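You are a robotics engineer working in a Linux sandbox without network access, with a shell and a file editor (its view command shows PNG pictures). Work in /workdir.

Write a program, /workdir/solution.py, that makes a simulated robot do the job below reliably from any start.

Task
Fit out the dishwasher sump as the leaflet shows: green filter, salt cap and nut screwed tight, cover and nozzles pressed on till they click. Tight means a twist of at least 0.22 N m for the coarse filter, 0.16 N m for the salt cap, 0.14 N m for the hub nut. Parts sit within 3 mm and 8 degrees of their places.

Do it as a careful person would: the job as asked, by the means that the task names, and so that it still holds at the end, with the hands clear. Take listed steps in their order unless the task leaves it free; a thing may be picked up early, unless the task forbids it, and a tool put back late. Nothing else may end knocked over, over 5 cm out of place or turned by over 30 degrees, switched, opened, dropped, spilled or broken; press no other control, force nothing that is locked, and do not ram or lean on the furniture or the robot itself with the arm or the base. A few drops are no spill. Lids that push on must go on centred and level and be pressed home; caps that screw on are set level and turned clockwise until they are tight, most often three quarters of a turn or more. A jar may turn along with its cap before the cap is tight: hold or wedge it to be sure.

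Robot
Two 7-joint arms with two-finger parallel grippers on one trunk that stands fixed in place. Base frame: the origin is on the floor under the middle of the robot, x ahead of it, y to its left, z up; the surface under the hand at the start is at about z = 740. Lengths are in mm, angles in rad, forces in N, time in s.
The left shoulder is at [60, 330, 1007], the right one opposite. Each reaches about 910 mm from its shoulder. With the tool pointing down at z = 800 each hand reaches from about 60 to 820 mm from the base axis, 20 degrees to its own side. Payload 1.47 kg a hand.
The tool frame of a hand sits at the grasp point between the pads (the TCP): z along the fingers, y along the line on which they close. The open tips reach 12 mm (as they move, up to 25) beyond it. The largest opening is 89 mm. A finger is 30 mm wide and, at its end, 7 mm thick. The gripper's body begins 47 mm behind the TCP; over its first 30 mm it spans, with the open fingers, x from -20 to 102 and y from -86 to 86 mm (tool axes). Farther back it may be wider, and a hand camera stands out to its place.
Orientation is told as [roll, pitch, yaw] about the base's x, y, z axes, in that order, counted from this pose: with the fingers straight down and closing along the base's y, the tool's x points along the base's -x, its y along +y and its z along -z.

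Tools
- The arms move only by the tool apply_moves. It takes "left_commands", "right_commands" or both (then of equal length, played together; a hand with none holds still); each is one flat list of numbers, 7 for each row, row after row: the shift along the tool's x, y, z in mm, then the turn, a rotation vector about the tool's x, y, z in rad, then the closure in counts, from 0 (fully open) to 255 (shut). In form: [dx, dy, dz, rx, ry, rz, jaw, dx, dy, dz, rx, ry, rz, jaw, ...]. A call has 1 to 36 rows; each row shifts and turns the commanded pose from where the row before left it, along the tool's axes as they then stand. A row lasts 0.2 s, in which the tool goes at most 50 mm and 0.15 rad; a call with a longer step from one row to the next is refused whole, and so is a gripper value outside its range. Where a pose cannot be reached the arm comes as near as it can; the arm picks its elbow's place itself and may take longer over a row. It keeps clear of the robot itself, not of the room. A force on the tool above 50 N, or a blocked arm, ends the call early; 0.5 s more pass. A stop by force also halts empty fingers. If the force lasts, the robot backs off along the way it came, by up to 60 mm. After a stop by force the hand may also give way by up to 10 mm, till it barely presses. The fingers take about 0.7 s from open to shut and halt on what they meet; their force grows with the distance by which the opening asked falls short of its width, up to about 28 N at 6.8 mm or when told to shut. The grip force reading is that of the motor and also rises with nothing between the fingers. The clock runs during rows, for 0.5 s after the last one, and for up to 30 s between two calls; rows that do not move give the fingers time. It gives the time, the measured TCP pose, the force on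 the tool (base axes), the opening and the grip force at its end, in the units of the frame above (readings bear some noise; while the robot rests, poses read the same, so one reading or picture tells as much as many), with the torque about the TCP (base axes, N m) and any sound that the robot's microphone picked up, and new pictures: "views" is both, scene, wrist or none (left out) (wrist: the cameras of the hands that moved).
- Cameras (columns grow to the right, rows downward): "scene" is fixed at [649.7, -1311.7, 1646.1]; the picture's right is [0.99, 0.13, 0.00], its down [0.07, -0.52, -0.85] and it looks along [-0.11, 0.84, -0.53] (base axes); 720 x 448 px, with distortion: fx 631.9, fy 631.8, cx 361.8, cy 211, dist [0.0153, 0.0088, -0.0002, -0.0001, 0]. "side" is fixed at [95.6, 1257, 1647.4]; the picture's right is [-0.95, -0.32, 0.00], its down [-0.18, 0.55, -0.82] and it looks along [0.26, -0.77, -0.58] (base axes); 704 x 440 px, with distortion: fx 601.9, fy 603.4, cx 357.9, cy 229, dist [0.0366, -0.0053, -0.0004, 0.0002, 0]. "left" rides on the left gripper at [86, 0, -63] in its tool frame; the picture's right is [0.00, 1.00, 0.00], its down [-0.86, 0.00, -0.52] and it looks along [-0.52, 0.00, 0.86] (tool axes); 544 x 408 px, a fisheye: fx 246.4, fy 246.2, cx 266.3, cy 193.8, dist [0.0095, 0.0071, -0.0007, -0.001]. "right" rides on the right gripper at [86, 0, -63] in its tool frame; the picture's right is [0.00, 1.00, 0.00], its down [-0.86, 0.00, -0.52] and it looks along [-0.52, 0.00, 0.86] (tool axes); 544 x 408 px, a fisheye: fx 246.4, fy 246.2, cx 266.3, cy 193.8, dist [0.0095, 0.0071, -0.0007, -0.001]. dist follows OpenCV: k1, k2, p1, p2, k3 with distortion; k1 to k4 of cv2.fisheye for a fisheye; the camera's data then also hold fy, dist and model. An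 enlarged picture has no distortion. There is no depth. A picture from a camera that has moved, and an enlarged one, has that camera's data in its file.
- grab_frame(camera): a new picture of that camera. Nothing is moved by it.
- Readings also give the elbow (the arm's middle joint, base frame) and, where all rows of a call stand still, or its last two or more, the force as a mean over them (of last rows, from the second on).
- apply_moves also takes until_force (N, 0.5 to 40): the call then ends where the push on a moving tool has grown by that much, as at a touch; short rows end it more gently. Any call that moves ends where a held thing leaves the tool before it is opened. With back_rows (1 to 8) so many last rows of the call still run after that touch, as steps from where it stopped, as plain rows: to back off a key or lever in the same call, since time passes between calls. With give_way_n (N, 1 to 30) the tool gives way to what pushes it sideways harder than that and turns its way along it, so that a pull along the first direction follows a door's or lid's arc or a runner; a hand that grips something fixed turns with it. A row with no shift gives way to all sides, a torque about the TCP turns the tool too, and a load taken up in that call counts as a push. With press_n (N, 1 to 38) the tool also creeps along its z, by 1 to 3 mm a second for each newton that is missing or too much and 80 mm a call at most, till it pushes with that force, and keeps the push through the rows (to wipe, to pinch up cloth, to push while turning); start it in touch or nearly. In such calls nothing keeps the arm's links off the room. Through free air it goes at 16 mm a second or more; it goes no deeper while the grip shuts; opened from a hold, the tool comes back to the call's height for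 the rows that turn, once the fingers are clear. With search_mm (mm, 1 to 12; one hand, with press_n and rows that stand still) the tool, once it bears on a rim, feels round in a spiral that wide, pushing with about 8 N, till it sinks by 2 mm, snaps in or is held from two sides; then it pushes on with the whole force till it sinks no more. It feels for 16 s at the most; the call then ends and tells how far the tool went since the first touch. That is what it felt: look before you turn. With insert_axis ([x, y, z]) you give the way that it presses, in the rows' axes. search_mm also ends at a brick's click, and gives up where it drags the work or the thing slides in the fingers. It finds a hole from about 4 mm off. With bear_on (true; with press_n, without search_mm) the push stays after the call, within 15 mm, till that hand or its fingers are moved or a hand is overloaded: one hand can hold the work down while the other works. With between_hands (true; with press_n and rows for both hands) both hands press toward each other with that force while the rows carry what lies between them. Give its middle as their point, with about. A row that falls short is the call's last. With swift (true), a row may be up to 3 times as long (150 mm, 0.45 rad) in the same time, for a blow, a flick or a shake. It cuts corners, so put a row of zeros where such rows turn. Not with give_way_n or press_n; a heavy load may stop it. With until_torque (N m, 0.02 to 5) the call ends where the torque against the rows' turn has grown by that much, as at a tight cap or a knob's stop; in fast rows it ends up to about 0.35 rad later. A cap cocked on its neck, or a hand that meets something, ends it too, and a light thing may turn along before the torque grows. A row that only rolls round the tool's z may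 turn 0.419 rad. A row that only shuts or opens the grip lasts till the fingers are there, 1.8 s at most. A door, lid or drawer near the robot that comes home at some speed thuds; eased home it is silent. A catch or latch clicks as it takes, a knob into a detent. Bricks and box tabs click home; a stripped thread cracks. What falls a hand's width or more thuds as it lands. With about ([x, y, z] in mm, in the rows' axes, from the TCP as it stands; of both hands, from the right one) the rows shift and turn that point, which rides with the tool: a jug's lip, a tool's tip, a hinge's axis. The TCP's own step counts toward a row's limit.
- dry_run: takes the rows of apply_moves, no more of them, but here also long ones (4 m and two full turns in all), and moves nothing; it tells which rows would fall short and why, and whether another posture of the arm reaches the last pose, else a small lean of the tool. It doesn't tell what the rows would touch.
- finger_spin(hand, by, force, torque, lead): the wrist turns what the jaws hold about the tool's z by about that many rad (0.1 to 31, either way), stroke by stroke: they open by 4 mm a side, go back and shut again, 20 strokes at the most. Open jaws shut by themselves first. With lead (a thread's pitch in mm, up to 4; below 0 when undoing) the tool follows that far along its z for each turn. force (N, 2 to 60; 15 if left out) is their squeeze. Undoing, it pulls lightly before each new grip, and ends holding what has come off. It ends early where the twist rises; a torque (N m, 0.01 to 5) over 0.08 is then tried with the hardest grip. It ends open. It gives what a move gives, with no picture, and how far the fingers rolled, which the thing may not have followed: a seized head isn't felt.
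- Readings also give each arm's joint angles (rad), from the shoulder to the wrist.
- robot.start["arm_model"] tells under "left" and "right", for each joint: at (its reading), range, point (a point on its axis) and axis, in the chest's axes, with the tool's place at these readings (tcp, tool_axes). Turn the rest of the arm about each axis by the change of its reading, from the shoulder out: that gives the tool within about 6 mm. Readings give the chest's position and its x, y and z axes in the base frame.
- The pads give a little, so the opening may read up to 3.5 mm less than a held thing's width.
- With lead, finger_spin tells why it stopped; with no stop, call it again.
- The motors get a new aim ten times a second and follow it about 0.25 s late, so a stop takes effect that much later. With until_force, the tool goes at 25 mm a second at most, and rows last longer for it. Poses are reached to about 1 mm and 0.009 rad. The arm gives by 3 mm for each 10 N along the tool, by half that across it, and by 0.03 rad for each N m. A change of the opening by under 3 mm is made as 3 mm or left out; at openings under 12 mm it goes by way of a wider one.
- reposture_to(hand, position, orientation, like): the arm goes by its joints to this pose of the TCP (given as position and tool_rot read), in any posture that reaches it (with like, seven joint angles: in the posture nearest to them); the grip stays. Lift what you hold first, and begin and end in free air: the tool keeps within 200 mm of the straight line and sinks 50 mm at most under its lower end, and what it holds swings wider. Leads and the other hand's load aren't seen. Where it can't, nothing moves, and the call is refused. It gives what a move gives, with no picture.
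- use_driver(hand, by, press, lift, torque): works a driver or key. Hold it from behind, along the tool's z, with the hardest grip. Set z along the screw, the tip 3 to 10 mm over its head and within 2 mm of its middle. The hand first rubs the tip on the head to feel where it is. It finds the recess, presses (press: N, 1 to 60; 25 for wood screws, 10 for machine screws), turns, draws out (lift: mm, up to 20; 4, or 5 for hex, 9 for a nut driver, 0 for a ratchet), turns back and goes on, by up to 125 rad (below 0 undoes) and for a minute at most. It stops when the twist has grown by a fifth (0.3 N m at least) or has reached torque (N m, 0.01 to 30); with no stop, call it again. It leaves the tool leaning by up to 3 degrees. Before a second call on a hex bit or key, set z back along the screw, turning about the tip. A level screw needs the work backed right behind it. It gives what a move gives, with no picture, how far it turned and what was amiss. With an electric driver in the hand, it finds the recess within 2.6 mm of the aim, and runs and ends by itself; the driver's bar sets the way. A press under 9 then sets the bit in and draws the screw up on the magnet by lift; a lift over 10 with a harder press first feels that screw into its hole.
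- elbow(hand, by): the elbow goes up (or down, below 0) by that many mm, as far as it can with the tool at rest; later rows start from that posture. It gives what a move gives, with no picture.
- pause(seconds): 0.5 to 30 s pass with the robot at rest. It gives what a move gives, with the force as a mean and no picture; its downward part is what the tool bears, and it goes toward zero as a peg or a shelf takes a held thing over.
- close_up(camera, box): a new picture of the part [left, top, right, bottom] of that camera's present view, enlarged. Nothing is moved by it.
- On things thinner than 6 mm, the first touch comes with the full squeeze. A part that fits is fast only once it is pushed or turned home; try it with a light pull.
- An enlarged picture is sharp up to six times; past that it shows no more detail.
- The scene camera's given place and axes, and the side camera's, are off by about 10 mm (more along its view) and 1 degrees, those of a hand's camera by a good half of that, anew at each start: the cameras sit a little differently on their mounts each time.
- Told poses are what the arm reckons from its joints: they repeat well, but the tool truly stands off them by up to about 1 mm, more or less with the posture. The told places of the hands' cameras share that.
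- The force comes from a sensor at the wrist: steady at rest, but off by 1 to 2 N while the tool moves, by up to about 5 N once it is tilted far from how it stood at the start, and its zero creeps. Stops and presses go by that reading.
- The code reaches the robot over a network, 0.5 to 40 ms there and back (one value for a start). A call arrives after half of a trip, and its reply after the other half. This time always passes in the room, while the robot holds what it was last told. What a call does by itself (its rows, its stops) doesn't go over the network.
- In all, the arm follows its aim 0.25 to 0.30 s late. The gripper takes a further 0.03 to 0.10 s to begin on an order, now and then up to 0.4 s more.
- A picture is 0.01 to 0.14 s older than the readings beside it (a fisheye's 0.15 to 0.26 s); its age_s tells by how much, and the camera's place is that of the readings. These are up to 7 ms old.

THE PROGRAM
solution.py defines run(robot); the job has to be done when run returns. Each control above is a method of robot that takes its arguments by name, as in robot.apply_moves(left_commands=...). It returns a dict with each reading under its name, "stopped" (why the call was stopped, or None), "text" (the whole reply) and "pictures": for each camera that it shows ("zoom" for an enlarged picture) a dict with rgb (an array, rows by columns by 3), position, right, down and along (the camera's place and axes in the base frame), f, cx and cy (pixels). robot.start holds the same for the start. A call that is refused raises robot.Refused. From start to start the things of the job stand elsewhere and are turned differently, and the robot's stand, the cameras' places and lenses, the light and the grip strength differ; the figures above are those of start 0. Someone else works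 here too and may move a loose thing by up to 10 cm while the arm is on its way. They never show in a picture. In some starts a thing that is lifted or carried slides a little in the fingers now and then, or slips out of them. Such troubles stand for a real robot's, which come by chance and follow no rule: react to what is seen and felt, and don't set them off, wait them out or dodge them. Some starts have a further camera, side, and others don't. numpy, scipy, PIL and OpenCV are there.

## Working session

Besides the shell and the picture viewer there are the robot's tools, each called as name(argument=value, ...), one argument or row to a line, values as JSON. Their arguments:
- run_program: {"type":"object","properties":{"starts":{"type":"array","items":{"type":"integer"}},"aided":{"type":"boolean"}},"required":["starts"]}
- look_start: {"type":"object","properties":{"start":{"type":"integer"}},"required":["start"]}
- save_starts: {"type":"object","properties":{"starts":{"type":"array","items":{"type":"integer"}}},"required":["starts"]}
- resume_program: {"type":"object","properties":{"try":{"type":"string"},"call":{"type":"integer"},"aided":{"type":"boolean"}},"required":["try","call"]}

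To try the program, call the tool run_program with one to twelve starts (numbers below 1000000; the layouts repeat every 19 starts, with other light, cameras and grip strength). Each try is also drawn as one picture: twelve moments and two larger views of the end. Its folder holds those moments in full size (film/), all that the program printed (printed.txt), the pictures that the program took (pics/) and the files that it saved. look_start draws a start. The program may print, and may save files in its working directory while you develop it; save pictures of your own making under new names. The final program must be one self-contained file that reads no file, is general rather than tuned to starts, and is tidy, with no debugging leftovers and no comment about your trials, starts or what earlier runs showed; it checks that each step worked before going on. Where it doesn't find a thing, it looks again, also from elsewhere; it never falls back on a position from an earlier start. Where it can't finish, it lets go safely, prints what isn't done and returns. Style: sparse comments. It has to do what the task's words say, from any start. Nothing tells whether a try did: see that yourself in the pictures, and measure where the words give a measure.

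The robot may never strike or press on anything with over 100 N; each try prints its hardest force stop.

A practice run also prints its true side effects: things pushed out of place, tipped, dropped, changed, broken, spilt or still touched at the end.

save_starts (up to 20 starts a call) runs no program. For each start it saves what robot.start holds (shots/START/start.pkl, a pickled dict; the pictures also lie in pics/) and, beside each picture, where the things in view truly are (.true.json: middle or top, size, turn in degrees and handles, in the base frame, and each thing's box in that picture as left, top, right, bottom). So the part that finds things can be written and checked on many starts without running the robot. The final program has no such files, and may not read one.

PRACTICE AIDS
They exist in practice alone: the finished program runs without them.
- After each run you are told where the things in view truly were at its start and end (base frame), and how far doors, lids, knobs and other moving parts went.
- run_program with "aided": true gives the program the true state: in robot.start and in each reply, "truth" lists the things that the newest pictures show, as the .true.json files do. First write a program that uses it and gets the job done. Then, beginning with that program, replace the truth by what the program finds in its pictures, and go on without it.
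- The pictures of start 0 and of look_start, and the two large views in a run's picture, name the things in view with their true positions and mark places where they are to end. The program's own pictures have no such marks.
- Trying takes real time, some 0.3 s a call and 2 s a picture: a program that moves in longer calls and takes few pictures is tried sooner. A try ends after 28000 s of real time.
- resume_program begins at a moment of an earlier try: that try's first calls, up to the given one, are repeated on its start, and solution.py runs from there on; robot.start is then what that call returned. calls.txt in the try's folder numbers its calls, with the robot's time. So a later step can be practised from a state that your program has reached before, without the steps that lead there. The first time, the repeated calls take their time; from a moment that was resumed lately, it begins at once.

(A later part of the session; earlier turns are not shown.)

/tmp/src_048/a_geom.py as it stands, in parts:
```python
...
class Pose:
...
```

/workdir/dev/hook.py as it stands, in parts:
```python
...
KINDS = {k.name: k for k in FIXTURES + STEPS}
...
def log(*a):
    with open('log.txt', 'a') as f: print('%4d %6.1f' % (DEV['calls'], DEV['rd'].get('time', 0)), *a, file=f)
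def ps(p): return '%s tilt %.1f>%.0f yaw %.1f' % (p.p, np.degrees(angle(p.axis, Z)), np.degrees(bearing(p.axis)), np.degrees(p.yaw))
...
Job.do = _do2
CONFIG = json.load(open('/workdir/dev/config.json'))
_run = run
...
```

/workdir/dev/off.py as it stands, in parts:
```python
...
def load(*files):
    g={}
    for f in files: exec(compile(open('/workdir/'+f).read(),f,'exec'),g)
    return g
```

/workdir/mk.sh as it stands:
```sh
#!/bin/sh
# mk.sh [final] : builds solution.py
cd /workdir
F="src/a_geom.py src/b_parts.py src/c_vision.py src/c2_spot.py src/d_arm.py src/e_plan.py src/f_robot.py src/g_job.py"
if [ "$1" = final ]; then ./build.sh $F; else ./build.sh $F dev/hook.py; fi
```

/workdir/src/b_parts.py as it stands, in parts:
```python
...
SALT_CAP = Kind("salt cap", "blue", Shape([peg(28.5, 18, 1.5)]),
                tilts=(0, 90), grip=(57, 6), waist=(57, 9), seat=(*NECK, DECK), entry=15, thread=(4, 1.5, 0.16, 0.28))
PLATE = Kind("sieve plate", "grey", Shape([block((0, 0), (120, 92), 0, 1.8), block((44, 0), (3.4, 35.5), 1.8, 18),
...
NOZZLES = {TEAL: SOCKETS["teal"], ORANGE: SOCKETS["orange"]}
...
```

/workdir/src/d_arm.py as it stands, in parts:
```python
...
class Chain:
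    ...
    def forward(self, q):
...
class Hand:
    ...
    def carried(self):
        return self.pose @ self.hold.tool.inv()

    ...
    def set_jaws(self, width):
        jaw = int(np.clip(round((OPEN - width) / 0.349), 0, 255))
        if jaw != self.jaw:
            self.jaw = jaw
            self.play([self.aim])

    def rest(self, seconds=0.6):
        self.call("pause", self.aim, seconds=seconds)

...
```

```bash
cd /workdir && cat src/f_robot.py
```

```text
# ---------------------------------------------------------------- getting about and looking round

class Cell:
    """The two hands and what they know of the table."""

    def __init__(self, robot):
        readings = dict(robot.start)
        self.hands = [Hand(robot, side, readings) for side in ("left", "right")]
        self.things, self.table, self.unknown, self.room = [], None, FURNITURE, TABLE
        self.dice, self.daring, self.upset = np.random.default_rng(0), 0.0, False

    def the(self, kind):
        return next((thing for thing in self.things if thing.kind is kind), None)

    def others(self, *things):
        return [thing for thing in self.things if thing not in things and not thing.lost]

    def terrain(self, *without, besides=()):
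        return Terrain([*self.others(*without), *besides], np.maximum(self.unknown, self.room))

    def nearest(self, point):
        return min(self.hands, key=lambda hand: norm(point - hand.shoulder))

    def arm_clear(self, hand, terrain, joints):
        """Which of these postures keep the arm off the things and off the robot itself."""
        limbs, other = hand.chain.limbs(joints), self.hands[hand is self.hands[0]]
        gripper = hand.chain.carry(joints, gripper_points(round(OPEN))[1][::8])
        clear = terrain.gap(limbs, 50) > 50
        for points, post, room in ((limbs, other.shoulder, 215), (limbs, other.home.p, 180), (limbs, MAST, 115),
                                   (gripper, other.shoulder, 150), (gripper, hand.shoulder, 88), (gripper, MAST, 150)):
            clear &= np.linalg.norm((points - post)[..., :2], axis=-1).min(-1) > room
        return clear

    def rate(self, hand, terrain, stances):
        """Gives each stance its posture, and adds to its cost how cramped it is."""
        for stance in stances:
            stance.hand = hand
            stance.cost += stance.crowding(terrain) + self.daring * self.dice.random()
        free = [stance for stance in stances if stance.cost < np.inf]
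        if free:
            joints = hand.postures([stance.tool for stance in free])
            leads = hand.chain.near([stance.tool + stance.lead for stance in free], joints)
            slack = np.minimum(hand.chain.slack(joints), hand.chain.slack(leads) + 0.05)
            fine = self.arm_clear(hand, terrain, np.nan_to_num(joints)) & self.arm_clear(hand, terrain, np.nan_to_num(leads))
            costs = 6 * np.maximum(0.35 - slack, 0) + 0.05 * np.abs(joints - hand.joints).sum(1)
            costs += sum(4 * (np.abs(joints - posture).max(1) < 0.25) for posture in hand.shunned)
            for stance, posture, room, cost in zip(free, joints, slack, np.where(fine & (slack > 0.1), costs, np.inf)):
                stance.joints, stance.slack, stance.cost = posture, room, stance.cost + cost

    def choose(self, hand, terrain, stances, limit=np.inf):
        """The cheapest stance that the hand can take, or None."""
        stances, best = sorted(stances, key=lambda stance: stance.cost), None
        for first in range(0, len(stances), 36):
            batch = [stance for stance in stances[first:first + 36] if stance.cost < limit]
            self.rate(hand, terrain, batch)
            for stance in batch:
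                if stance.cost < limit:
                    best, limit = stance, stance.cost
        return best

    def cross(self, hand, goal, joints):
        """Goes up, over and down to the goal, no higher than it must."""
        terrain, chain = self.terrain(hand.load), hand.chain
        fingers, body = gripper_points(round(hand.width))
        points = np.r_[fingers[::5], body, hand.hold.tool.local(hand.load.kind.shape.points[::3]) if hand.load else body[:0]]
        for level in np.arange(min(hand.aim.p[2], goal.p[2]), 1200, 25):
            (start, first), (end, last) = hand.raised(hand.aim, hand.joints, level), hand.raised(goal, joints, level)
            stops = chain.stops(first, last)
            path = np.concatenate([np.linspace(a, b, 24) for a, b in zip([first] + stops, stops)])
            if terrain.gap(chain.carry(path, points), 15).min() > 16 and terrain.gap(chain.limbs(path), 50).min() > 50:
                if start is not hand.aim:
                    hand.go(hand.aim + min(30, start.p[2] - hand.aim.p[2]) * Z, start)
                with contextlib.suppress(Refusal):
                    hand.glide(end, last)
                    if end is not goal:
                        hand.go(goal + min(30, end.p[2] - goal.p[2]) * Z, goal, pace=30)
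                    return
        raise Refusal(f"no free way was found for the {hand.side} hand")

    def park(self, hand):
        if norm(hand.aim.p - hand.home.p) > 20:
            self.cross(hand, hand.home, hand.chain.postures([hand.home])[0])

    def travel(self, hand, goal, joints):
        """Goes to the goal with the other hand out of the way. A posture that can't be got to is shunned from then on."""
        self.park(self.hands[hand is self.hands[0]])
        hand.shunned.append(joints)
        try:
            self.cross(hand, goal, joints)
        except Refusal:
            self.cross(hand, hand.midway, hand.chain.postures([hand.midway])[0])
            self.cross(hand, goal, joints)
        hand.shunned.pop()

    def look(self, hand, point, radius, *subjects):
        """A picture in which all but the subjects count as standing in the way."""
        if hand.load:
            hand.load.put(hand.carried)
        blinds = [(thing.kind.shape, thing.pose) for thing in self.others(*subjects)
                  if thing.kind not in FIXTURES[1:] and norm(thing.centre - point) < thing.kind.shape.radius + radius + 80]
        return hand.look(point, radius, blinds)

    def go_see(self, hand, point, distance, wish, *subjects):
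        """Goes to the vantage that `wish(tool, line of sight)` likes best."""
        hand.set_jaws(OPEN)
        around, stances = self.terrain(*subjects), []
        for tool, ray, lean, farther in vantages(hand, point, distance):
            hidden = around.gap(point - np.outer(np.arange(12, distance, 6), ray), 5) < 0
            stances.append(Stance(tool, OPEN, cost=wish(tool, ray) + lean + farther / 50 + 3 * hidden, lead=-12 * Z))
        stance = self.choose(hand, self.terrain(), stances)
        if not stance:
            raise Setback(f"the {hand.side} hand found no place to look from")
        self.travel(hand, stance.tool, stance.joints)
        hand.rest()

    def visit(self, hand, point, radius, distance, wish, *subjects):
        self.go_see(hand, point, distance, wish, *subjects)
        return self.look(hand, point, radius, *subjects)

    def circle(self, hand, point, radius, distance, *subjects):
        """Two pictures from different sides."""
        first = self.visit(hand, point, radius, distance, lambda tool, ray: 0, *subjects)
        return [first, self.visit(hand, point, radius, distance, lambda tool, ray: unlike(ray, point - first.camera.p), *subjects)]

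    def survey(self):
        views = []
        for hand in self.hands:
            for k, y in enumerate((520, 310, 105)):
                for x in (330, 520, 700)[::(-1) ** k]:
                    point = np.array([x, y * hand.outward, TABLE])
                    views.append(self.visit(hand, point, 175, 450, lambda tool, ray: 6 * abs(angle(ray, -Z) - 0.15), *self.things))
            hand.lens.table = table_tone(views[-9:])
        return Atlas(views)

    def spot(self, atlas, kind, floor, x, y, yaw, tilts):
        """A first fit to pictures from afar: (pose, score)."""
        views = facing(atlas.views, np.array([x, y, floor]), 1 if kind is SUMP else 3)
        known = doubt((30, 30, 8 if kind is SUMP else 2), (0.01, 0.01, 0.3)) if kind in FIXTURES else doubt((5, 5, 3), 0.3)
        return best_fit(kind, rest_poses(kind, x, y, yaw, floor, tilts), views, known, 1.0)

    def free_cells(self, things):
        return self.table & (Terrain(things).plain[::CELL, ::CELL] < TABLE + 1)

    def find_fixture(self, atlas, kind):
        allowed = ndimage.binary_erosion(self.free_cells([] if kind is SUMP else self.others()), iterations=28)
        if kind is LEAFLET:
            allowed = np.outer(atlas.xs > self.the(SUMP).centre[0] + 150, np.ones(len(atlas.ys), bool))
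        places = [place for place in atlas.places(kind, TABLE, allowed, 3) if place[0] > 0.3]
        if not places:
            raise Setback(f"the {kind.name} was not seen")
        if kind is LEAFLET:
            return resting(kind.shape, 0, places[0][3], *places[0][1:3], TABLE)
        fits = [(likeness, *self.spot(atlas, kind, TABLE, *place, [0])) for likeness, *place in places if likeness > 0.6 * places[0][0]]
        pose = max(fits, key=lambda each: 0.3 * each[0] + each[2])[1]
        return Pose([*pose.p[:2], TABLE], turn(pose.yaw * Z))

    def find_parts(self, atlas):
        """Gives the likeliest places to the parts, each place to one: first those that a fit bears out, then the rest."""
        wanted, fixtures = collections.Counter(STEPS), Terrain(self.things)
        allowed = self.free_cells([self.the(SUMP), self.the(LEAFLET)])
        places = [(*place, kind) for kind in wanted for place in atlas.places(kind, TABLE + BOARD, allowed, wanted[kind] + 15)]
        places.sort(key=lambda place: -place[0] - place[4].shape.radius / 300)
        for least, (likeness, x, y, yaw, kind) in itertools.product((LIKELY, 0), places):
            point = np.array([x, y, TABLE])
            if wanted[kind] and Terrain(thing for thing in self.things if thing.kind in STEPS).height(point, 5) == TABLE:
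                pose, score = self.spot(atlas, kind, float(fixtures.height(point)), x, y, yaw, kind.tilts[:1])
                if score > least:
                    wanted[kind] -= 1
                    self.things.append(Thing(kind, pose))
        for kind in wanted.elements():
            self.things.append(Thing(kind, Pose(self.the(SUMP).centre)))
            self.things[-1].lost = True

    def calibrate(self, hand):
        """Finds how the hand's camera sits by looking at the sump from all round, and levels the hand's readings."""
        sump, views = self.the(SUMP), []
        point = sump.pose([0, 0, DECK + 10])

        def fresh(tool, ray):
            nearest = min((norm(turn_of(tool.R @ view.tool.R.T)) for view in views), default=2)
            leaning = min((angle(tool.axis, view.tool.axis) for view in views), default=1)
            return 2 * max(0, 1.1 - nearest) + 12 * max(0, 0.3 - leaning)

        for _ in range(6):
            views.append(self.visit(hand, point, 150, 280, fresh, sump))
        level, lens = doubt((30, 30, 5), (0.003, 0.003, 0.2)), hand.lens
        for start in (0 * Z, 10 * Z, -10 * Z, 8 * X, -8 * X, 8 * Y, -8 * Y):
            lens.mount = lens.told @ Pose(start)
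            pose, _ = fit(SUMP.shape, sump.pose, views, np.geomspace(14, 5, 11), level, None, lens)
            pose, agreement = fit(SUMP.shape, pose, views, np.geomspace(4, 0.4, 11), level, Pose(pose.p, turn(pose.yaw * Z)), lens)
            if agreement > 0.48:
                break
        else:
            lens.mount = lens.told
            raise Setback(f"the {hand.side} camera did not make out the sump")
        shift = (TABLE - pose.p[2]) * Z if hand is self.hands[0] else sump.pose.p - pose.p
        hand.offset, hand.aim = hand.offset + shift, hand.aim + shift
        sump.put(Pose(pose.p + shift, turn(pose.yaw * Z)))

    def settle(self, part, views):
        """Refits a part with what it rests on taken into account."""
        kind, pose, terrain = part.kind, part.pose, self.terrain(part)
        tilt = min(kind.tilts, key=lambda tilt: abs(tilt - part.tilt))
        if abs(tilt - part.tilt) < 0.12:
            level = pose.turned(swing(pose.axis, turn(bearing(pose.axis) * Z) @ turn(tilt * Y) @ Z), part.centre)
            points = level(kind.shape.points)
            sunk = terrain.gap(points, 0)
            if abs(sunk) < 2.5 and np.ptp(terrain.height(points[points[:, 2] < points[:, 2].min() + 3], 1)) < 1 or (
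                    abs(sunk) < 2.5 and abs(tilt - part.tilt) < 0.03):
                sway = (0.003, 0.003, 0.3)
                part.put(fit(kind.shape, level + -sunk * Z, views, FINE, doubt((5, 5, 0.3), sway))[0])

    def study(self, hand, part):
        """Pins down how a part lies, from near by. False if it isn't where it was thought to be."""
        kind, point, radius = part.kind, part.centre, part.kind.shape.radius
        views = self.circle(hand, point, radius + 18, 145 + 1.1 * radius, part)
        floor, best = float(self.terrain(part).height(point)), (part.pose, 0)
        for tilts in (kind.tilts[:1], kind.tilts[1:], kind.tilts[:1]):
            poses = [part.pose] + rest_poses(kind, *best[0](kind.shape.centre)[:2], part.pose.yaw, floor, tilts)
            best = max(best, best_fit(kind, poses, views, doubt(10, 0.5), 0.3), key=lambda each: each[1])
            if best[1] > SURE:
                break
        if best[1] < LIKELY:
            return False
        part.put(best[0])
        self.settle(part, views)
        return True

    def search(self, part):
        """Looks for a part round its last place, and then all over the table."""
        kind, last = part.kind, part.centre
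        for wide in (False, True):
            part.lost = True
            atlas = self.survey() if wide else Atlas(self.circle(self.nearest(last), last, 170, 330, part))
            known = [thing for thing in self.others() if thing.kind in STEPS and (thing.base or thing.kind is kind or not wide)]
            fits = []
            for floor in (TABLE + BOARD, TABLE + DECK):
                allowed = self.free_cells(known + [self.the(LEAFLET)])
                allowed &= self.free_cells([self.the(SUMP)]) == (floor < TABLE + DECK)
                for likeness, x, y, yaw in atlas.places(kind, floor, allowed, 12 if wide and floor < TABLE + DECK else 3):
                    if likeness > 0.25:
                        ground = float(self.terrain().height(np.array([x, y, 0])))
                        fits.append(self.spot(atlas, kind, ground, x, y, yaw, kind.tilts))
            for pose, score in sorted(fits, key=lambda each: -each[1])[:3 if wide else 1]:
                part.put(pose)
                if self.study(self.nearest(part.centre), part):
                    for other in self.others(part):
                        other.lost = other.kind in STEPS and not other.base and norm(other.centre - part.centre) < 12
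                    return
        part.place, part.lost = Pose(last), True
        raise Setback(f"the {kind.name} was not found")
```

```bash
cd /workdir && sed -i 's/thread=(4, 1.5, 0.16, 0.28)/thread=(4, 1.5, 0.16, 0.25)/' src/b_parts.py && python3 - <<'E'
s=open('dev/hook.py').read()
add='''
_glide = Hand.glide
DROP = dict(rng=np.random.default_rng(), seen=set())
def _glide2(self, goal, joints):
    part = self.load
    if part and id(part) not in DROP['seen'] and CONFIG.get('drop'):
        DROP['seen'].add(id(part))
        if DROP['rng'].random() < CONFIG['drop'] * (0.5 if part.kind in NOZZLES else 1) and part.kind.name in CONFIG.get('only', KINDS):
            stops = self.chain.stops(self.joints, joints)
            path = np.concatenate([np.linspace(a, b, 24) for a, b in zip([self.joints] + stops, stops)])
            f = CONFIG.get('from', 0) + (1 - CONFIG.get('from', 0)) * DROP['rng'].random(); q = path[int(f * len(path))]
            p, R = self.chain.forward(np.array([q]))[:2]
            _glide(self, Pose(p[0], R[0]), q)
            self.load = None; self.set_jaws(self.hold.width + 12); self.rest(0.6); self.load = part
            log('  DROPPED', part.kind.name, 'f %.2f' % f, ps(self.carried)); print('DROPPED', part.kind.name, self.carried.p.round())
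            self.set_jaws(0)
    _glide(self, goal, joints)
Hand.glide = _glide2
'''
s=s.replace("CONFIG = json.load(",add.lstrip('\n')+"CONFIG = json.load(")
open('dev/hook.py','w').write(s)
E
./mk.sh && echo '{"drop":0.3}' > dev/config.json
```

```text
2082 solution.py
```

run_program(
  starts=[142,143,144,145,146,147,148,149],
)

```text
start 142: the program ran to its end; ended at 2066 s after 1457 calls; force stops 2, the hardest at 72 N; side effects: sump jet on the floor; sump board r is still touched; picture: runs/057_start142/film.png
truly, at the start (base frame, mm): dishwasher sump middle [527.0, 148.0, 805.0], turned -91.0 degrees; pump impeller middle [631.0, 321.0, 758.0], turned -99.0 degrees; check valve middle [469.0, 315.0, 762.0], turned -139.0 degrees; sieve plate middle [677.0, 499.0, 757.0], turned -97.0 degrees; fine filter middle [475.0, 576.0, 776.0], turned 67.0 degrees; bearing ring middle [525.0, -200.0, 757.0], turned -90.0 degrees; spare spray arm middle [602.0, -411.0, 748.0], turned 169.0 degrees; pump cover middle [380.0, 366.0, 760.0], turned -145.0 degrees; coarse filter middle [443.0, 452.0, 778.0], turned -94.0 degrees; salt cap middle [353.0, 479.0, 757.0], turned 119.0 degrees; hub nut middle [431.0, -24.0, 748.0], turned 24.0 degrees; orange nozzle middle [342.0, -202.0, 749.0], turned 179.0 degrees; teal nozzle middle [367.0, 65.0, 749.0], turned 112.0 degrees; teal nozzle middle [365.0, 28.0, 749.0], turned -92.0 degrees; teal nozzle middle [488.0, -156.0, 757.0], turned -171.0 degrees; teal nozzle middle [448.0, -265.0, 757.0], turned -157.0 degrees
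truly, at the end (base frame, mm): dishwasher sump middle [520.0, 153.0, 805.0], turned -94.0 degrees; pump impeller middle [475.0, 120.0, 810.0], turned -138.0 degrees; check valve middle [472.0, 63.0, 804.0], turned -172.0 degrees; sieve plate middle [511.0, 209.0, 809.0], turned 87.0 degrees; fine filter middle [511.0, 208.0, 784.0], turned 39.0 degrees; bearing ring middle [580.0, 149.0, 842.0], turned -61.0 degrees; spare spray arm middle [580.0, 149.0, 853.0], turned -140.0 degrees; pump cover middle [475.0, 120.0, 813.0], turned -179.0 degrees; coarse filter middle [511.0, 209.0, 804.0], turned 86.0 degrees; salt cap middle [569.0, 68.0, 809.0], turned -126.0 degrees; hub nut middle [554.0, 145.0, 869.0], turned -3.0 degrees; orange nozzle middle [143.0, -245.0, 9.0], turned -171.0 degrees; teal nozzle middle [501.0, 379.0, 757.0], turned -150.0 degrees; teal nozzle middle [168.0, -2.0, 55.0], turned 90.0 degrees; teal nozzle middle [286.0, -164.0, 757.0], turned -31.0 degrees; teal nozzle middle [320.0, -289.0, 757.0], turned -178.0 degrees
DROPPED teal nozzle [378.  28. 804.]
Setback: the teal nozzle slipped from the fingers.
The salt cap is tight at 0.26 N m.
DROPPED sieve plate [645. 321. 915.]
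Setback: the sieve plate slipped from the fingers.
The coarse filter is tight at 0.47 N m.
DROPPED hub nut [576. 130. 900.]
Setback: the hub nut slipped from the fingers.
Setback: the hub nut was not found.
Setback: no way was found to take the hub nut.
Setback: the hub nut was not found.
Setback: the hub nut was not found.
Setback: the hub nut is no longer where it was.
Setback: the right arm was stopped on its way.
Setback: the right hand was stopped on its way.
Gave up: the right hand was stopped on its way. Not done: hub nut, teal nozzle, teal nozzle, teal nozzle, teal nozzle, orange nozzle, orange nozzle.

start 143: the program ran to its end; ended at 1768 s after 1375 calls; force stops 0; side effects: none; picture: runs/057_start143/film.png
truly, at the start (base frame, mm): dishwasher sump middle [475.0, -26.0, 805.0], turned -5.0 degrees; pump impeller middle [685.0, 194.0, 750.0], turned 170.0 degrees; check valve middle [533.0, 177.0, 762.0], turned 11.0 degrees; sieve plate middle [441.0, 384.0, 757.0], turned -29.0 degrees; fine filter middle [302.0, 412.0, 775.0], turned 109.0 degrees; bearing ring middle [481.0, -338.0, 757.0], turned -89.0 degrees; spare spray arm middle [472.0, -428.0, 756.0], turned 1.0 degrees; pump cover middle [569.0, 301.0, 760.0], turned -149.0 degrees; coarse filter middle [419.0, 260.0, 778.0], turned -93.0 degrees; salt cap middle [268.0, 262.0, 755.0], turned 120.0 degrees; hub nut middle [299.0, -156.0, 748.0], turned -162.0 degrees; orange nozzle middle [573.0, -260.0, 757.0], turned 19.0 degrees; teal nozzle middle [291.0, -33.0, 749.0], turned 122.0 degrees; teal nozzle middle [440.0, -528.0, 749.0], turned 61.0 degrees; teal nozzle middle [546.0, -515.0, 749.0], turned -16.0 degrees; teal nozzle middle [561.0, -366.0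, 757.0], turned -124.0 degrees
truly, at the end (base frame, mm): dishwasher sump middle [475.0, -26.0, 805.0], turned -5.0 degrees; pump impeller middle [507.0, -72.0, 810.0], turned 139.0 degrees; check valve middle [562.0, -77.0, 804.0], turned -6.0 degrees; sieve plate middle [420.0, -33.0, 809.0], turned -5.0 degrees; fine filter middle [419.0, -33.0, 784.0], turned -90.0 degrees; bearing ring middle [480.0, 34.0, 842.0], turned -46.0 degrees; spare spray arm middle [481.0, 34.0, 853.0], turned -5.0 degrees; pump cover middle [507.0, -72.0, 813.0], turned 172.0 degrees; coarse filter middle [419.0, -33.0, 804.0], turned -6.0 degrees; salt cap middle [562.0, 20.0, 809.0], turned -114.0 degrees; hub nut middle [481.0, 34.0, 870.0], turned 59.0 degrees; orange nozzle middle [347.0, 46.0, 863.0], turned 153.0 degrees; teal nozzle middle [536.0, 30.0, 863.0], turned 62.0 degrees; teal nozzle middle [575.0, 26.0, 863.0], turned -129.0 degrees; teal nozzle middle [387.0, 42.0, 863.0], turned 21.0 degrees; teal nozzle middle [426.0, 39.0, 863.0], turned -105.0 degrees
DROPPED check valve [571. -31. 836.]
Setback: the check valve slipped from the fingers.
The salt cap is tight at 0.26 N m.
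The coarse filter is tight at 0.46 N m.
The hub nut is tight at 0.23 N m.
Setback: the teal nozzle slipped from the fingers.

start 144: the program ran to its end; ended at 1795 s after 1412 calls; force stops 0; side effects: none; picture: runs/057_start144/film.png
truly, at the start (base frame, mm): dishwasher sump middle [537.0, -77.0, 805.0], turned -87.0 degrees; pump impeller middle [695.0, 170.0, 750.0], turned 98.0 degrees; check valve middle [309.0, 334.0, 751.0], turned 70.0 degrees; sieve plate middle [600.0, 260.0, 764.0], turned -90.0 degrees; fine filter middle [423.0, 424.0, 770.0], turned -125.0 degrees; bearing ring middle [531.0, -426.0, 757.0], turned -89.0 degrees; spare spray arm middle [562.0, -543.0, 756.0], turned 172.0 degrees; pump cover middle [587.0, 374.0, 758.0], turned -111.0 degrees; coarse filter middle [498.0, 245.0, 778.0], turned -99.0 degrees; salt cap middle [371.0, 189.0, 757.0], turned -167.0 degrees; hub nut middle [465.0, -260.0, 748.0], turned 93.0 degrees; orange nozzle middle [386.0, -203.0, 749.0], turned -105.0 degrees; teal nozzle middle [603.0, -415.0, 757.0], turned -12.0 degrees; teal nozzle middle [323.0, -490.0, 749.0], turned 102.0 degrees; teal nozzle middle [560.0, -260.0, 749.0], turned -37.0 degrees; teal nozzle middle [332.0, -156.0, 749.0], turned -180.0 degrees
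truly, at the end (base frame, mm): dishwasher sump middle [537.0, -77.0, 805.0], turned -87.0 degrees; pump impeller middle [496.0, -115.0, 810.0], turned 63.0 degrees; check valve middle [499.0, -170.0, 804.0], turned -53.0 degrees; sieve plate middle [521.0, -23.0, 809.0], turned 93.0 degrees; fine filter middle [521.0, -23.0, 784.0], turned -178.0 degrees; bearing ring middle [597.0, -73.0, 842.0], turned -46.0 degrees; spare spray arm middle [597.0, -73.0, 853.0], turned -87.0 degrees; pump cover middle [496.0, -115.0, 813.0], turned -178.0 degrees; coarse filter middle [521.0, -23.0, 804.0], turned -88.0 degrees; salt cap middle [595.0, -156.0, 809.0], turned -48.0 degrees; hub nut middle [597.0, -74.0, 870.0], turned -65.0 degrees; orange nozzle middle [589.0, 61.0, 863.0], turned 63.0 degrees; teal nozzle middle [592.0, 21.0, 863.0], turned 137.0 degrees; teal nozzle middle [602.0, -168.0, 863.0], turned -116.0 degrees; teal nozzle middle [594.0, -19.0, 863.0], turned 84.0 degrees; teal nozzle middle [600.0, -128.0, 863.0], turned -166.0 degrees
The salt cap is tight at 0.24 N m.
The coarse filter is tight at 0.52 N m.
The hub nut is tight at 0.25 N m.
DROPPED teal nozzle [ 479. -307.  897.]
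Setback: the teal nozzle slipped from the fingers.

start 145: the program ran to its end; ended at 1662 s after 1373 calls; force stops 0; side effects: none; picture: runs/057_start145/film.png
truly, at the start (base frame, mm): dishwasher sump middle [515.0, 10.0, 805.0], turned -90.0 degrees; pump impeller middle [657.0, 137.0, 750.0], turned -23.0 degrees; check valve middle [361.0, 36.0, 754.0], turned 170.0 degrees; sieve plate middle [626.0, 302.0, 761.0], turned -88.0 degrees; fine filter middle [484.0, 235.0, 778.0], turned 120.0 degrees; bearing ring middle [513.0, -340.0, 757.0], turned -94.0 degrees; spare spray arm middle [495.0, -419.0, 756.0], turned 169.0 degrees; pump cover middle [366.0, 384.0, 760.0], turned 69.0 degrees; coarse filter middle [501.0, 339.0, 778.0], turned -99.0 degrees; salt cap middle [361.0, 493.0, 755.0], turned 46.0 degrees; hub nut middle [655.0, 79.0, 748.0], turned -48.0 degrees; orange nozzle middle [364.0, -20.0, 749.0], turned 21.0 degrees; teal nozzle middle [410.0, -300.0, 757.0], turned 134.0 degrees; teal nozzle middle [516.0, -486.0, 749.0], turned 93.0 degrees; teal nozzle middle [605.0, -361.0, 757.0], turned 14.0 degrees; teal nozzle middle [359.0, -96.0, 749.0], turned 121.0 degrees
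truly, at the end (base frame, mm): dishwasher sump middle [515.0, 10.0, 805.0], turned -90.0 degrees; pump impeller middle [472.0, -26.0, 810.0], turned -45.0 degrees; check valve middle [472.0, -82.0, 804.0], turned -174.0 degrees; sieve plate middle [502.0, 65.0, 809.0], turned -90.0 degrees; fine filter middle [501.0, 65.0, 784.0], turned 101.0 degrees; bearing ring middle [575.0, 10.0, 842.0], turned 119.0 degrees; spare spray arm middle [575.0, 10.0, 853.0], turned 89.0 degrees; pump cover middle [472.0, -26.0, 813.0], turned -13.0 degrees; coarse filter middle [502.0, 65.0, 804.0], turned -92.0 degrees; salt cap middle [569.0, -72.0, 809.0], turned 156.0 degrees; hub nut middle [575.0, 10.0, 870.0], turned -155.0 degrees; orange nozzle middle [574.0, -124.0, 863.0], turned 165.0 degrees; teal nozzle middle [575.0, 65.0, 863.0], turned 29.0 degrees; teal nozzle middle [574.0, -84.0, 863.0], turned -101.0 degrees; teal nozzle middle [576.0, 105.0, 863.0], turned 139.0 degrees; teal nozzle middle [574.0, -45.0, 863.0], turned 150.0 degrees
DROPPED pump cover [383. 355. 859.]
Setback: the pump cover slipped from the fingers.
The salt cap is tight at 0.24 N m.
The coarse filter is tight at 0.66 N m.
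DROPPED bearing ring [ 588. -125.  925.]
Setback: the bearing ring slipped from the fingers.
The hub nut is tight at 0.24 N m.

start 146: the program ran to its end; ended at 2568 s after 2226 calls; force stops 0; side effects: none; picture: runs/057_start146/film.png
truly, at the start (base frame, mm): dishwasher sump middle [600.0, -16.0, 805.0], turned 14.0 degrees; pump impeller middle [465.0, 155.0, 750.0], turned 134.0 degrees; check valve middle [665.0, 307.0, 762.0], turned 123.0 degrees; sieve plate middle [754.0, 490.0, 759.0], turned 28.0 degrees; fine filter middle [604.0, 534.0, 774.0], turned 160.0 degrees; bearing ring middle [610.0, -305.0, 757.0], turned -90.0 degrees; spare spray arm middle [547.0, -459.0, 754.0], turned 166.0 degrees; pump cover middle [641.0, 179.0, 752.0], turned 52.0 degrees; coarse filter middle [613.0, 373.0, 778.0], turned -92.0 degrees; salt cap middle [482.0, 390.0, 757.0], turned -124.0 degrees; hub nut middle [697.0, -225.0, 756.0], turned 109.0 degrees; orange nozzle middle [624.0, -256.0, 757.0], turned -25.0 degrees; teal nozzle middle [483.0, -189.0, 757.0], turned -155.0 degrees; teal nozzle middle [519.0, -362.0, 757.0], turned 50.0 degrees; teal nozzle middle [637.0, -365.0, 757.0], turned 137.0 degrees; teal nozzle middle [428.0, 40.0, 749.0], turned 83.0 degrees
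truly, at the end (base frame, mm): dishwasher sump middle [600.0, -16.0, 805.0], turned 15.0 degrees; pump impeller middle [645.0, -48.0, 810.0], turned 107.0 degrees; check valve middle [700.0, -34.0, 804.0], turned 101.0 degrees; sieve plate middle [549.0, -42.0, 809.0], turned 15.0 degrees; fine filter middle [535.0, 314.0, 778.0], turned 29.0 degrees; bearing ring middle [610.0, -305.0, 757.0], turned -90.0 degrees; spare spray arm middle [547.0, -459.0, 754.0], turned 166.0 degrees; pump cover middle [646.0, -48.0, 813.0], turned 35.0 degrees; coarse filter middle [613.0, 373.0, 778.0], turned -92.0 degrees; salt cap middle [666.0, 57.0, 809.0], turned 61.0 degrees; hub nut middle [697.0, -225.0, 756.0], turned 109.0 degrees; orange nozzle middle [625.0, -259.0, 757.0], turned -68.0 degrees; teal nozzle middle [456.0, 100.0, 749.0], turned 180.0 degrees; teal nozzle middle [523.0, -361.0, 757.0], turned 8.0 degrees; teal nozzle middle [637.0, -361.0, 757.0], turned 88.0 degrees; teal nozzle middle [460.0, -140.0, 749.0], turned 150.0 degrees
DROPPED orange nozzle [ 426. -216.  801.]
Setback: the orange nozzle slipped from the fingers.
The salt cap is tight at 0.25 N m.
DROPPED fine filter [578.  61. 904.]
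Setback: the fine filter slipped from the fingers.
Setback: the fine filter did not go onto its place.
Setback: the fine filter did not go onto its place.
Setback: the fine filter did not go onto its place.
Setback: the fine filter did not go onto its place.
Setback: the fine filter did not go onto its place.
Setback: the fine filter did not go onto its place.
Setback: the fine filter did not go onto its place.
Gave up: the fine filter did not go onto its place. Not done: fine filter, coarse filter, bearing ring, spray arm, hub nut, teal nozzle, teal nozzle, teal nozzle, teal nozzle, orange nozzle, orange nozzle.

start 147: the program ran to its end; ended at 752 s after 475 calls; force stops 0; side effects: none; picture: runs/057_start147/film.png
truly, at the start (base frame, mm): dishwasher sump middle [464.0, 68.0, 805.0], turned -123.0 degrees; pump impeller middle [352.0, 459.0, 758.0], turned 151.0 degrees; check valve middle [483.0, 282.0, 762.0], turned 68.0 degrees; sieve plate middle [648.0, 470.0, 760.0], turned -131.0 degrees; fine filter middle [481.0, 538.0, 776.0], turned 14.0 degrees; bearing ring middle [508.0, -260.0, 757.0], turned -89.0 degrees; spare spray arm middle [588.0, -392.0, 756.0], turned -5.0 degrees; pump cover middle [620.0, 308.0, 760.0], turned 134.0 degrees; coarse filter middle [451.0, 379.0, 778.0], turned -170.0 degrees; salt cap middle [363.0, 341.0, 757.0], turned -44.0 degrees; hub nut middle [620.0, -167.0, 756.0], turned -79.0 degrees; orange nozzle middle [312.0, -297.0, 749.0], turned -31.0 degrees; teal nozzle middle [474.0, -94.0, 749.0], turned 145.0 degrees; teal nozzle middle [400.0, -340.0, 757.0], turned -93.0 degrees; teal nozzle middle [496.0, -323.0, 757.0], turned -15.0 degrees; teal nozzle middle [467.0,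 -186.0, 757.0], turned 62.0 degrees
truly, at the end (base frame, mm): dishwasher sump middle [464.0, 68.0, 805.0], turned -123.0 degrees; pump impeller middle [409.0, 61.0, 810.0], turned 89.0 degrees; check valve middle [378.0, 13.0, 804.0], turned 31.0 degrees; sieve plate middle [648.0, 470.0, 760.0], turned -131.0 degrees; fine filter middle [481.0, 538.0, 776.0], turned 14.0 degrees; bearing ring middle [508.0, -260.0, 757.0], turned -89.0 degrees; spare spray arm middle [588.0, -392.0, 756.0], turned -5.0 degrees; pump cover middle [485.0, 126.0, 775.0], turned -152.0 degrees; coarse filter middle [451.0, 379.0, 778.0], turned -170.0 degrees; salt cap middle [363.0, 341.0, 757.0], turned -44.0 degrees; hub nut middle [620.0, -167.0, 756.0], turned -79.0 degrees; orange nozzle middle [312.0, -297.0, 749.0], turned -31.0 degrees; teal nozzle middle [369.0, 200.0, 749.0], turned -91.0 degrees; teal nozzle middle [400.0, -340.0, 757.0], turned -93.0 degrees; teal nozzle middle [496.0, -323.0, 757.0], turned -15.0 degrees; teal nozzle middle [467.0, -186.0, 757.0], turned 62.0 degrees
DROPPED pump cover [476. 105. 860.]
Setback: the pump cover slipped from the fingers.
Setback: no way was found to take the pump cover.
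Setback: no way was found to take the pump cover.
Setback: no way was found to take the pump cover.
Setback: no way was found to take the pump cover.
Setback: no way was found to take the pump cover.
Setback: no way was found to take the pump cover.
Setback: no way was found to take the pump cover.
Gave up: no way was found to take the pump cover. Not done: pump cover, salt cap, sieve plate, fine filter, coarse filter, bearing ring, spray arm, hub nut, teal nozzle, teal nozzle, teal nozzle, teal nozzle, orange nozzle, orange nozzle.

start 148: the program ran to its end; ended at 2158 s after 1674 calls; force stops 0; side effects: none; picture: runs/057_start148/film.png
truly, at the start (base frame, mm): dishwasher sump middle [515.0, 110.0, 805.0], turned -90.0 degrees; pump impeller middle [718.0, 425.0, 750.0], turned 128.0 degrees; check valve middle [647.0, 165.0, 754.0], turned 161.0 degrees; sieve plate middle [520.0, 566.0, 756.0], turned -88.0 degrees; fine filter middle [317.0, 547.0, 774.0], turned 86.0 degrees; bearing ring middle [506.0, -197.0, 757.0], turned -88.0 degrees; spare spray arm middle [563.0, -366.0, 754.0], turned -137.0 degrees; pump cover middle [470.0, 310.0, 760.0], turned -81.0 degrees; coarse filter middle [478.0, 419.0, 778.0], turned -89.0 degrees; salt cap middle [564.0, 370.0, 757.0], turned 92.0 degrees; hub nut middle [335.0, -73.0, 753.0], turned 88.0 degrees; orange nozzle middle [558.0, -108.0, 757.0], turned -9.0 degrees; teal nozzle middle [512.0, -130.0, 757.0], turned -132.0 degrees; teal nozzle middle [365.0, 79.0, 749.0], turned -162.0 degrees; teal nozzle middle [327.0, -234.0, 749.0], turned -43.0 degrees; teal nozzle middle [387.0, 116.0, 749.0], turned 72.0 degrees
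truly, at the end (base frame, mm): dishwasher sump middle [515.0, 110.0, 805.0], turned -90.0 degrees; pump impeller middle [472.0, 74.0, 810.0], turned -122.0 degrees; check valve middle [472.0, 18.0, 804.0], turned 144.0 degrees; sieve plate middle [502.0, 165.0, 809.0], turned -90.0 degrees; fine filter middle [503.0, 165.0, 784.0], turned 11.0 degrees; bearing ring middle [575.0, 109.0, 842.0], turned -64.0 degrees; spare spray arm middle [575.0, 109.0, 853.0], turned -90.0 degrees; pump cover middle [472.0, 74.0, 813.0], turned -107.0 degrees; coarse filter middle [502.0, 165.0, 804.0], turned -92.0 degrees; salt cap middle [569.0, 28.0, 809.0], turned -145.0 degrees; hub nut middle [575.0, 110.0, 870.0], turned -120.0 degrees; orange nozzle middle [574.0, -25.0, 863.0], turned -135.0 degrees; teal nozzle middle [575.0, 54.0, 863.0], turned -164.0 degrees; teal nozzle middle [576.0, 204.0, 863.0], turned 93.0 degrees; teal nozzle middle [575.0, 164.0, 863.0], turned 56.0 degrees; teal nozzle middle [574.0, 14.0, 863.0], turned -167.0 degrees
DROPPED impeller [681. 286. 911.]
Setback: the impeller slipped from the fingers.
Setback: the fingers did not close on the impeller.
The salt cap is tight at 0.27 N m.
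The coarse filter is tight at 0.56 N m.
The hub nut is tight at 0.24 N m.
DROPPED teal nozzle [ 380. -139.  810.]
Setback: the teal nozzle slipped from the fingers.
Setback: the teal nozzle did not find its socket.

start 149: the program ran to its end; ended at 1776 s after 1716 calls; force stops 0; side effects: none; picture: runs/057_start149/film.png
truly, at the start (base frame, mm): dishwasher sump middle [589.0, -73.0, 805.0], turned -112.0 degrees; pump impeller middle [647.0, 227.0, 758.0], turned 93.0 degrees; check valve middle [738.0, 162.0, 754.0], turned -77.0 degrees; sieve plate middle [567.0, 407.0, 756.0], turned -161.0 degrees; fine filter middle [399.0, 411.0, 775.0], turned -85.0 degrees; bearing ring middle [576.0, -421.0, 757.0], turned -92.0 degrees; spare spray arm middle [563.0, -510.0, 756.0], turned -2.0 degrees; pump cover middle [409.0, 228.0, 760.0], turned -48.0 degrees; coarse filter middle [557.0, 247.0, 778.0], turned 64.0 degrees; salt cap middle [390.0, -62.0, 749.0], turned -41.0 degrees; hub nut middle [399.0, -417.0, 754.0], turned -78.0 degrees; orange nozzle middle [388.0, -379.0, 749.0], turned -115.0 degrees; teal nozzle middle [472.0, -256.0, 749.0], turned -112.0 degrees; teal nozzle middle [561.0, -261.0, 749.0], turned -160.0 degrees; teal nozzle middle [406.0, -181.0, 749.0], turned 84.0 degrees; teal nozzle middle [467.0, -587.0, 749.0], turned -41.0 degrees
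truly, at the end (base frame, mm): dishwasher sump middle [589.0, -73.0, 805.0], turned -112.0 degrees; pump impeller middle [536.0, -91.0, 810.0], turned 76.0 degrees; check valve middle [514.0, -143.0, 804.0], turned -108.0 degrees; sieve plate middle [567.0, 407.0, 756.0], turned -161.0 degrees; fine filter middle [399.0, 411.0, 775.0], turned -85.0 degrees; bearing ring middle [576.0, -421.0, 757.0], turned -92.0 degrees; spare spray arm middle [563.0, -510.0, 756.0], turned -2.0 degrees; pump cover middle [536.0, -91.0, 813.0], turned -78.0 degrees; coarse filter middle [557.0, 247.0, 778.0], turned 64.0 degrees; salt cap middle [421.0, -220.0, 749.0], turned 163.0 degrees; hub nut middle [399.0, -417.0, 754.0], turned -78.0 degrees; orange nozzle middle [388.0, -379.0, 749.0], turned -115.0 degrees; teal nozzle middle [472.0, -256.0, 749.0], turned -112.0 degrees; teal nozzle middle [659.0, -380.0, 757.0], turned -150.0 degrees; teal nozzle middle [440.0, 60.0, 749.0], turned 179.0 degrees; teal nozzle middle [467.0, -587.0, 749.0], turned -41.0 degrees
DROPPED check valve [ 528. -133.  850.]
Setback: the check valve slipped from the fingers.
DROPPED salt cap [490. -90. 858.]
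Setback: the salt cap slipped from the fingers.
Setback: the salt cap did not go onto its place.
Setback: the salt cap did not go onto its place.
Setback: the salt cap did not go onto its place.
Setback: the salt cap did not go onto its place.
Setback: the salt cap did not go onto its place.
Setback: the salt cap did not go onto its place.
Setback: the salt cap did not go onto its place.
Gave up: the salt cap did not go onto its place. Not done: salt cap, sieve plate, fine filter, coarse filter, bearing ring, spray arm, hub nut, teal nozzle, teal nozzle, teal nozzle, teal nozzle, orange nozzle, orange nozzle.
```

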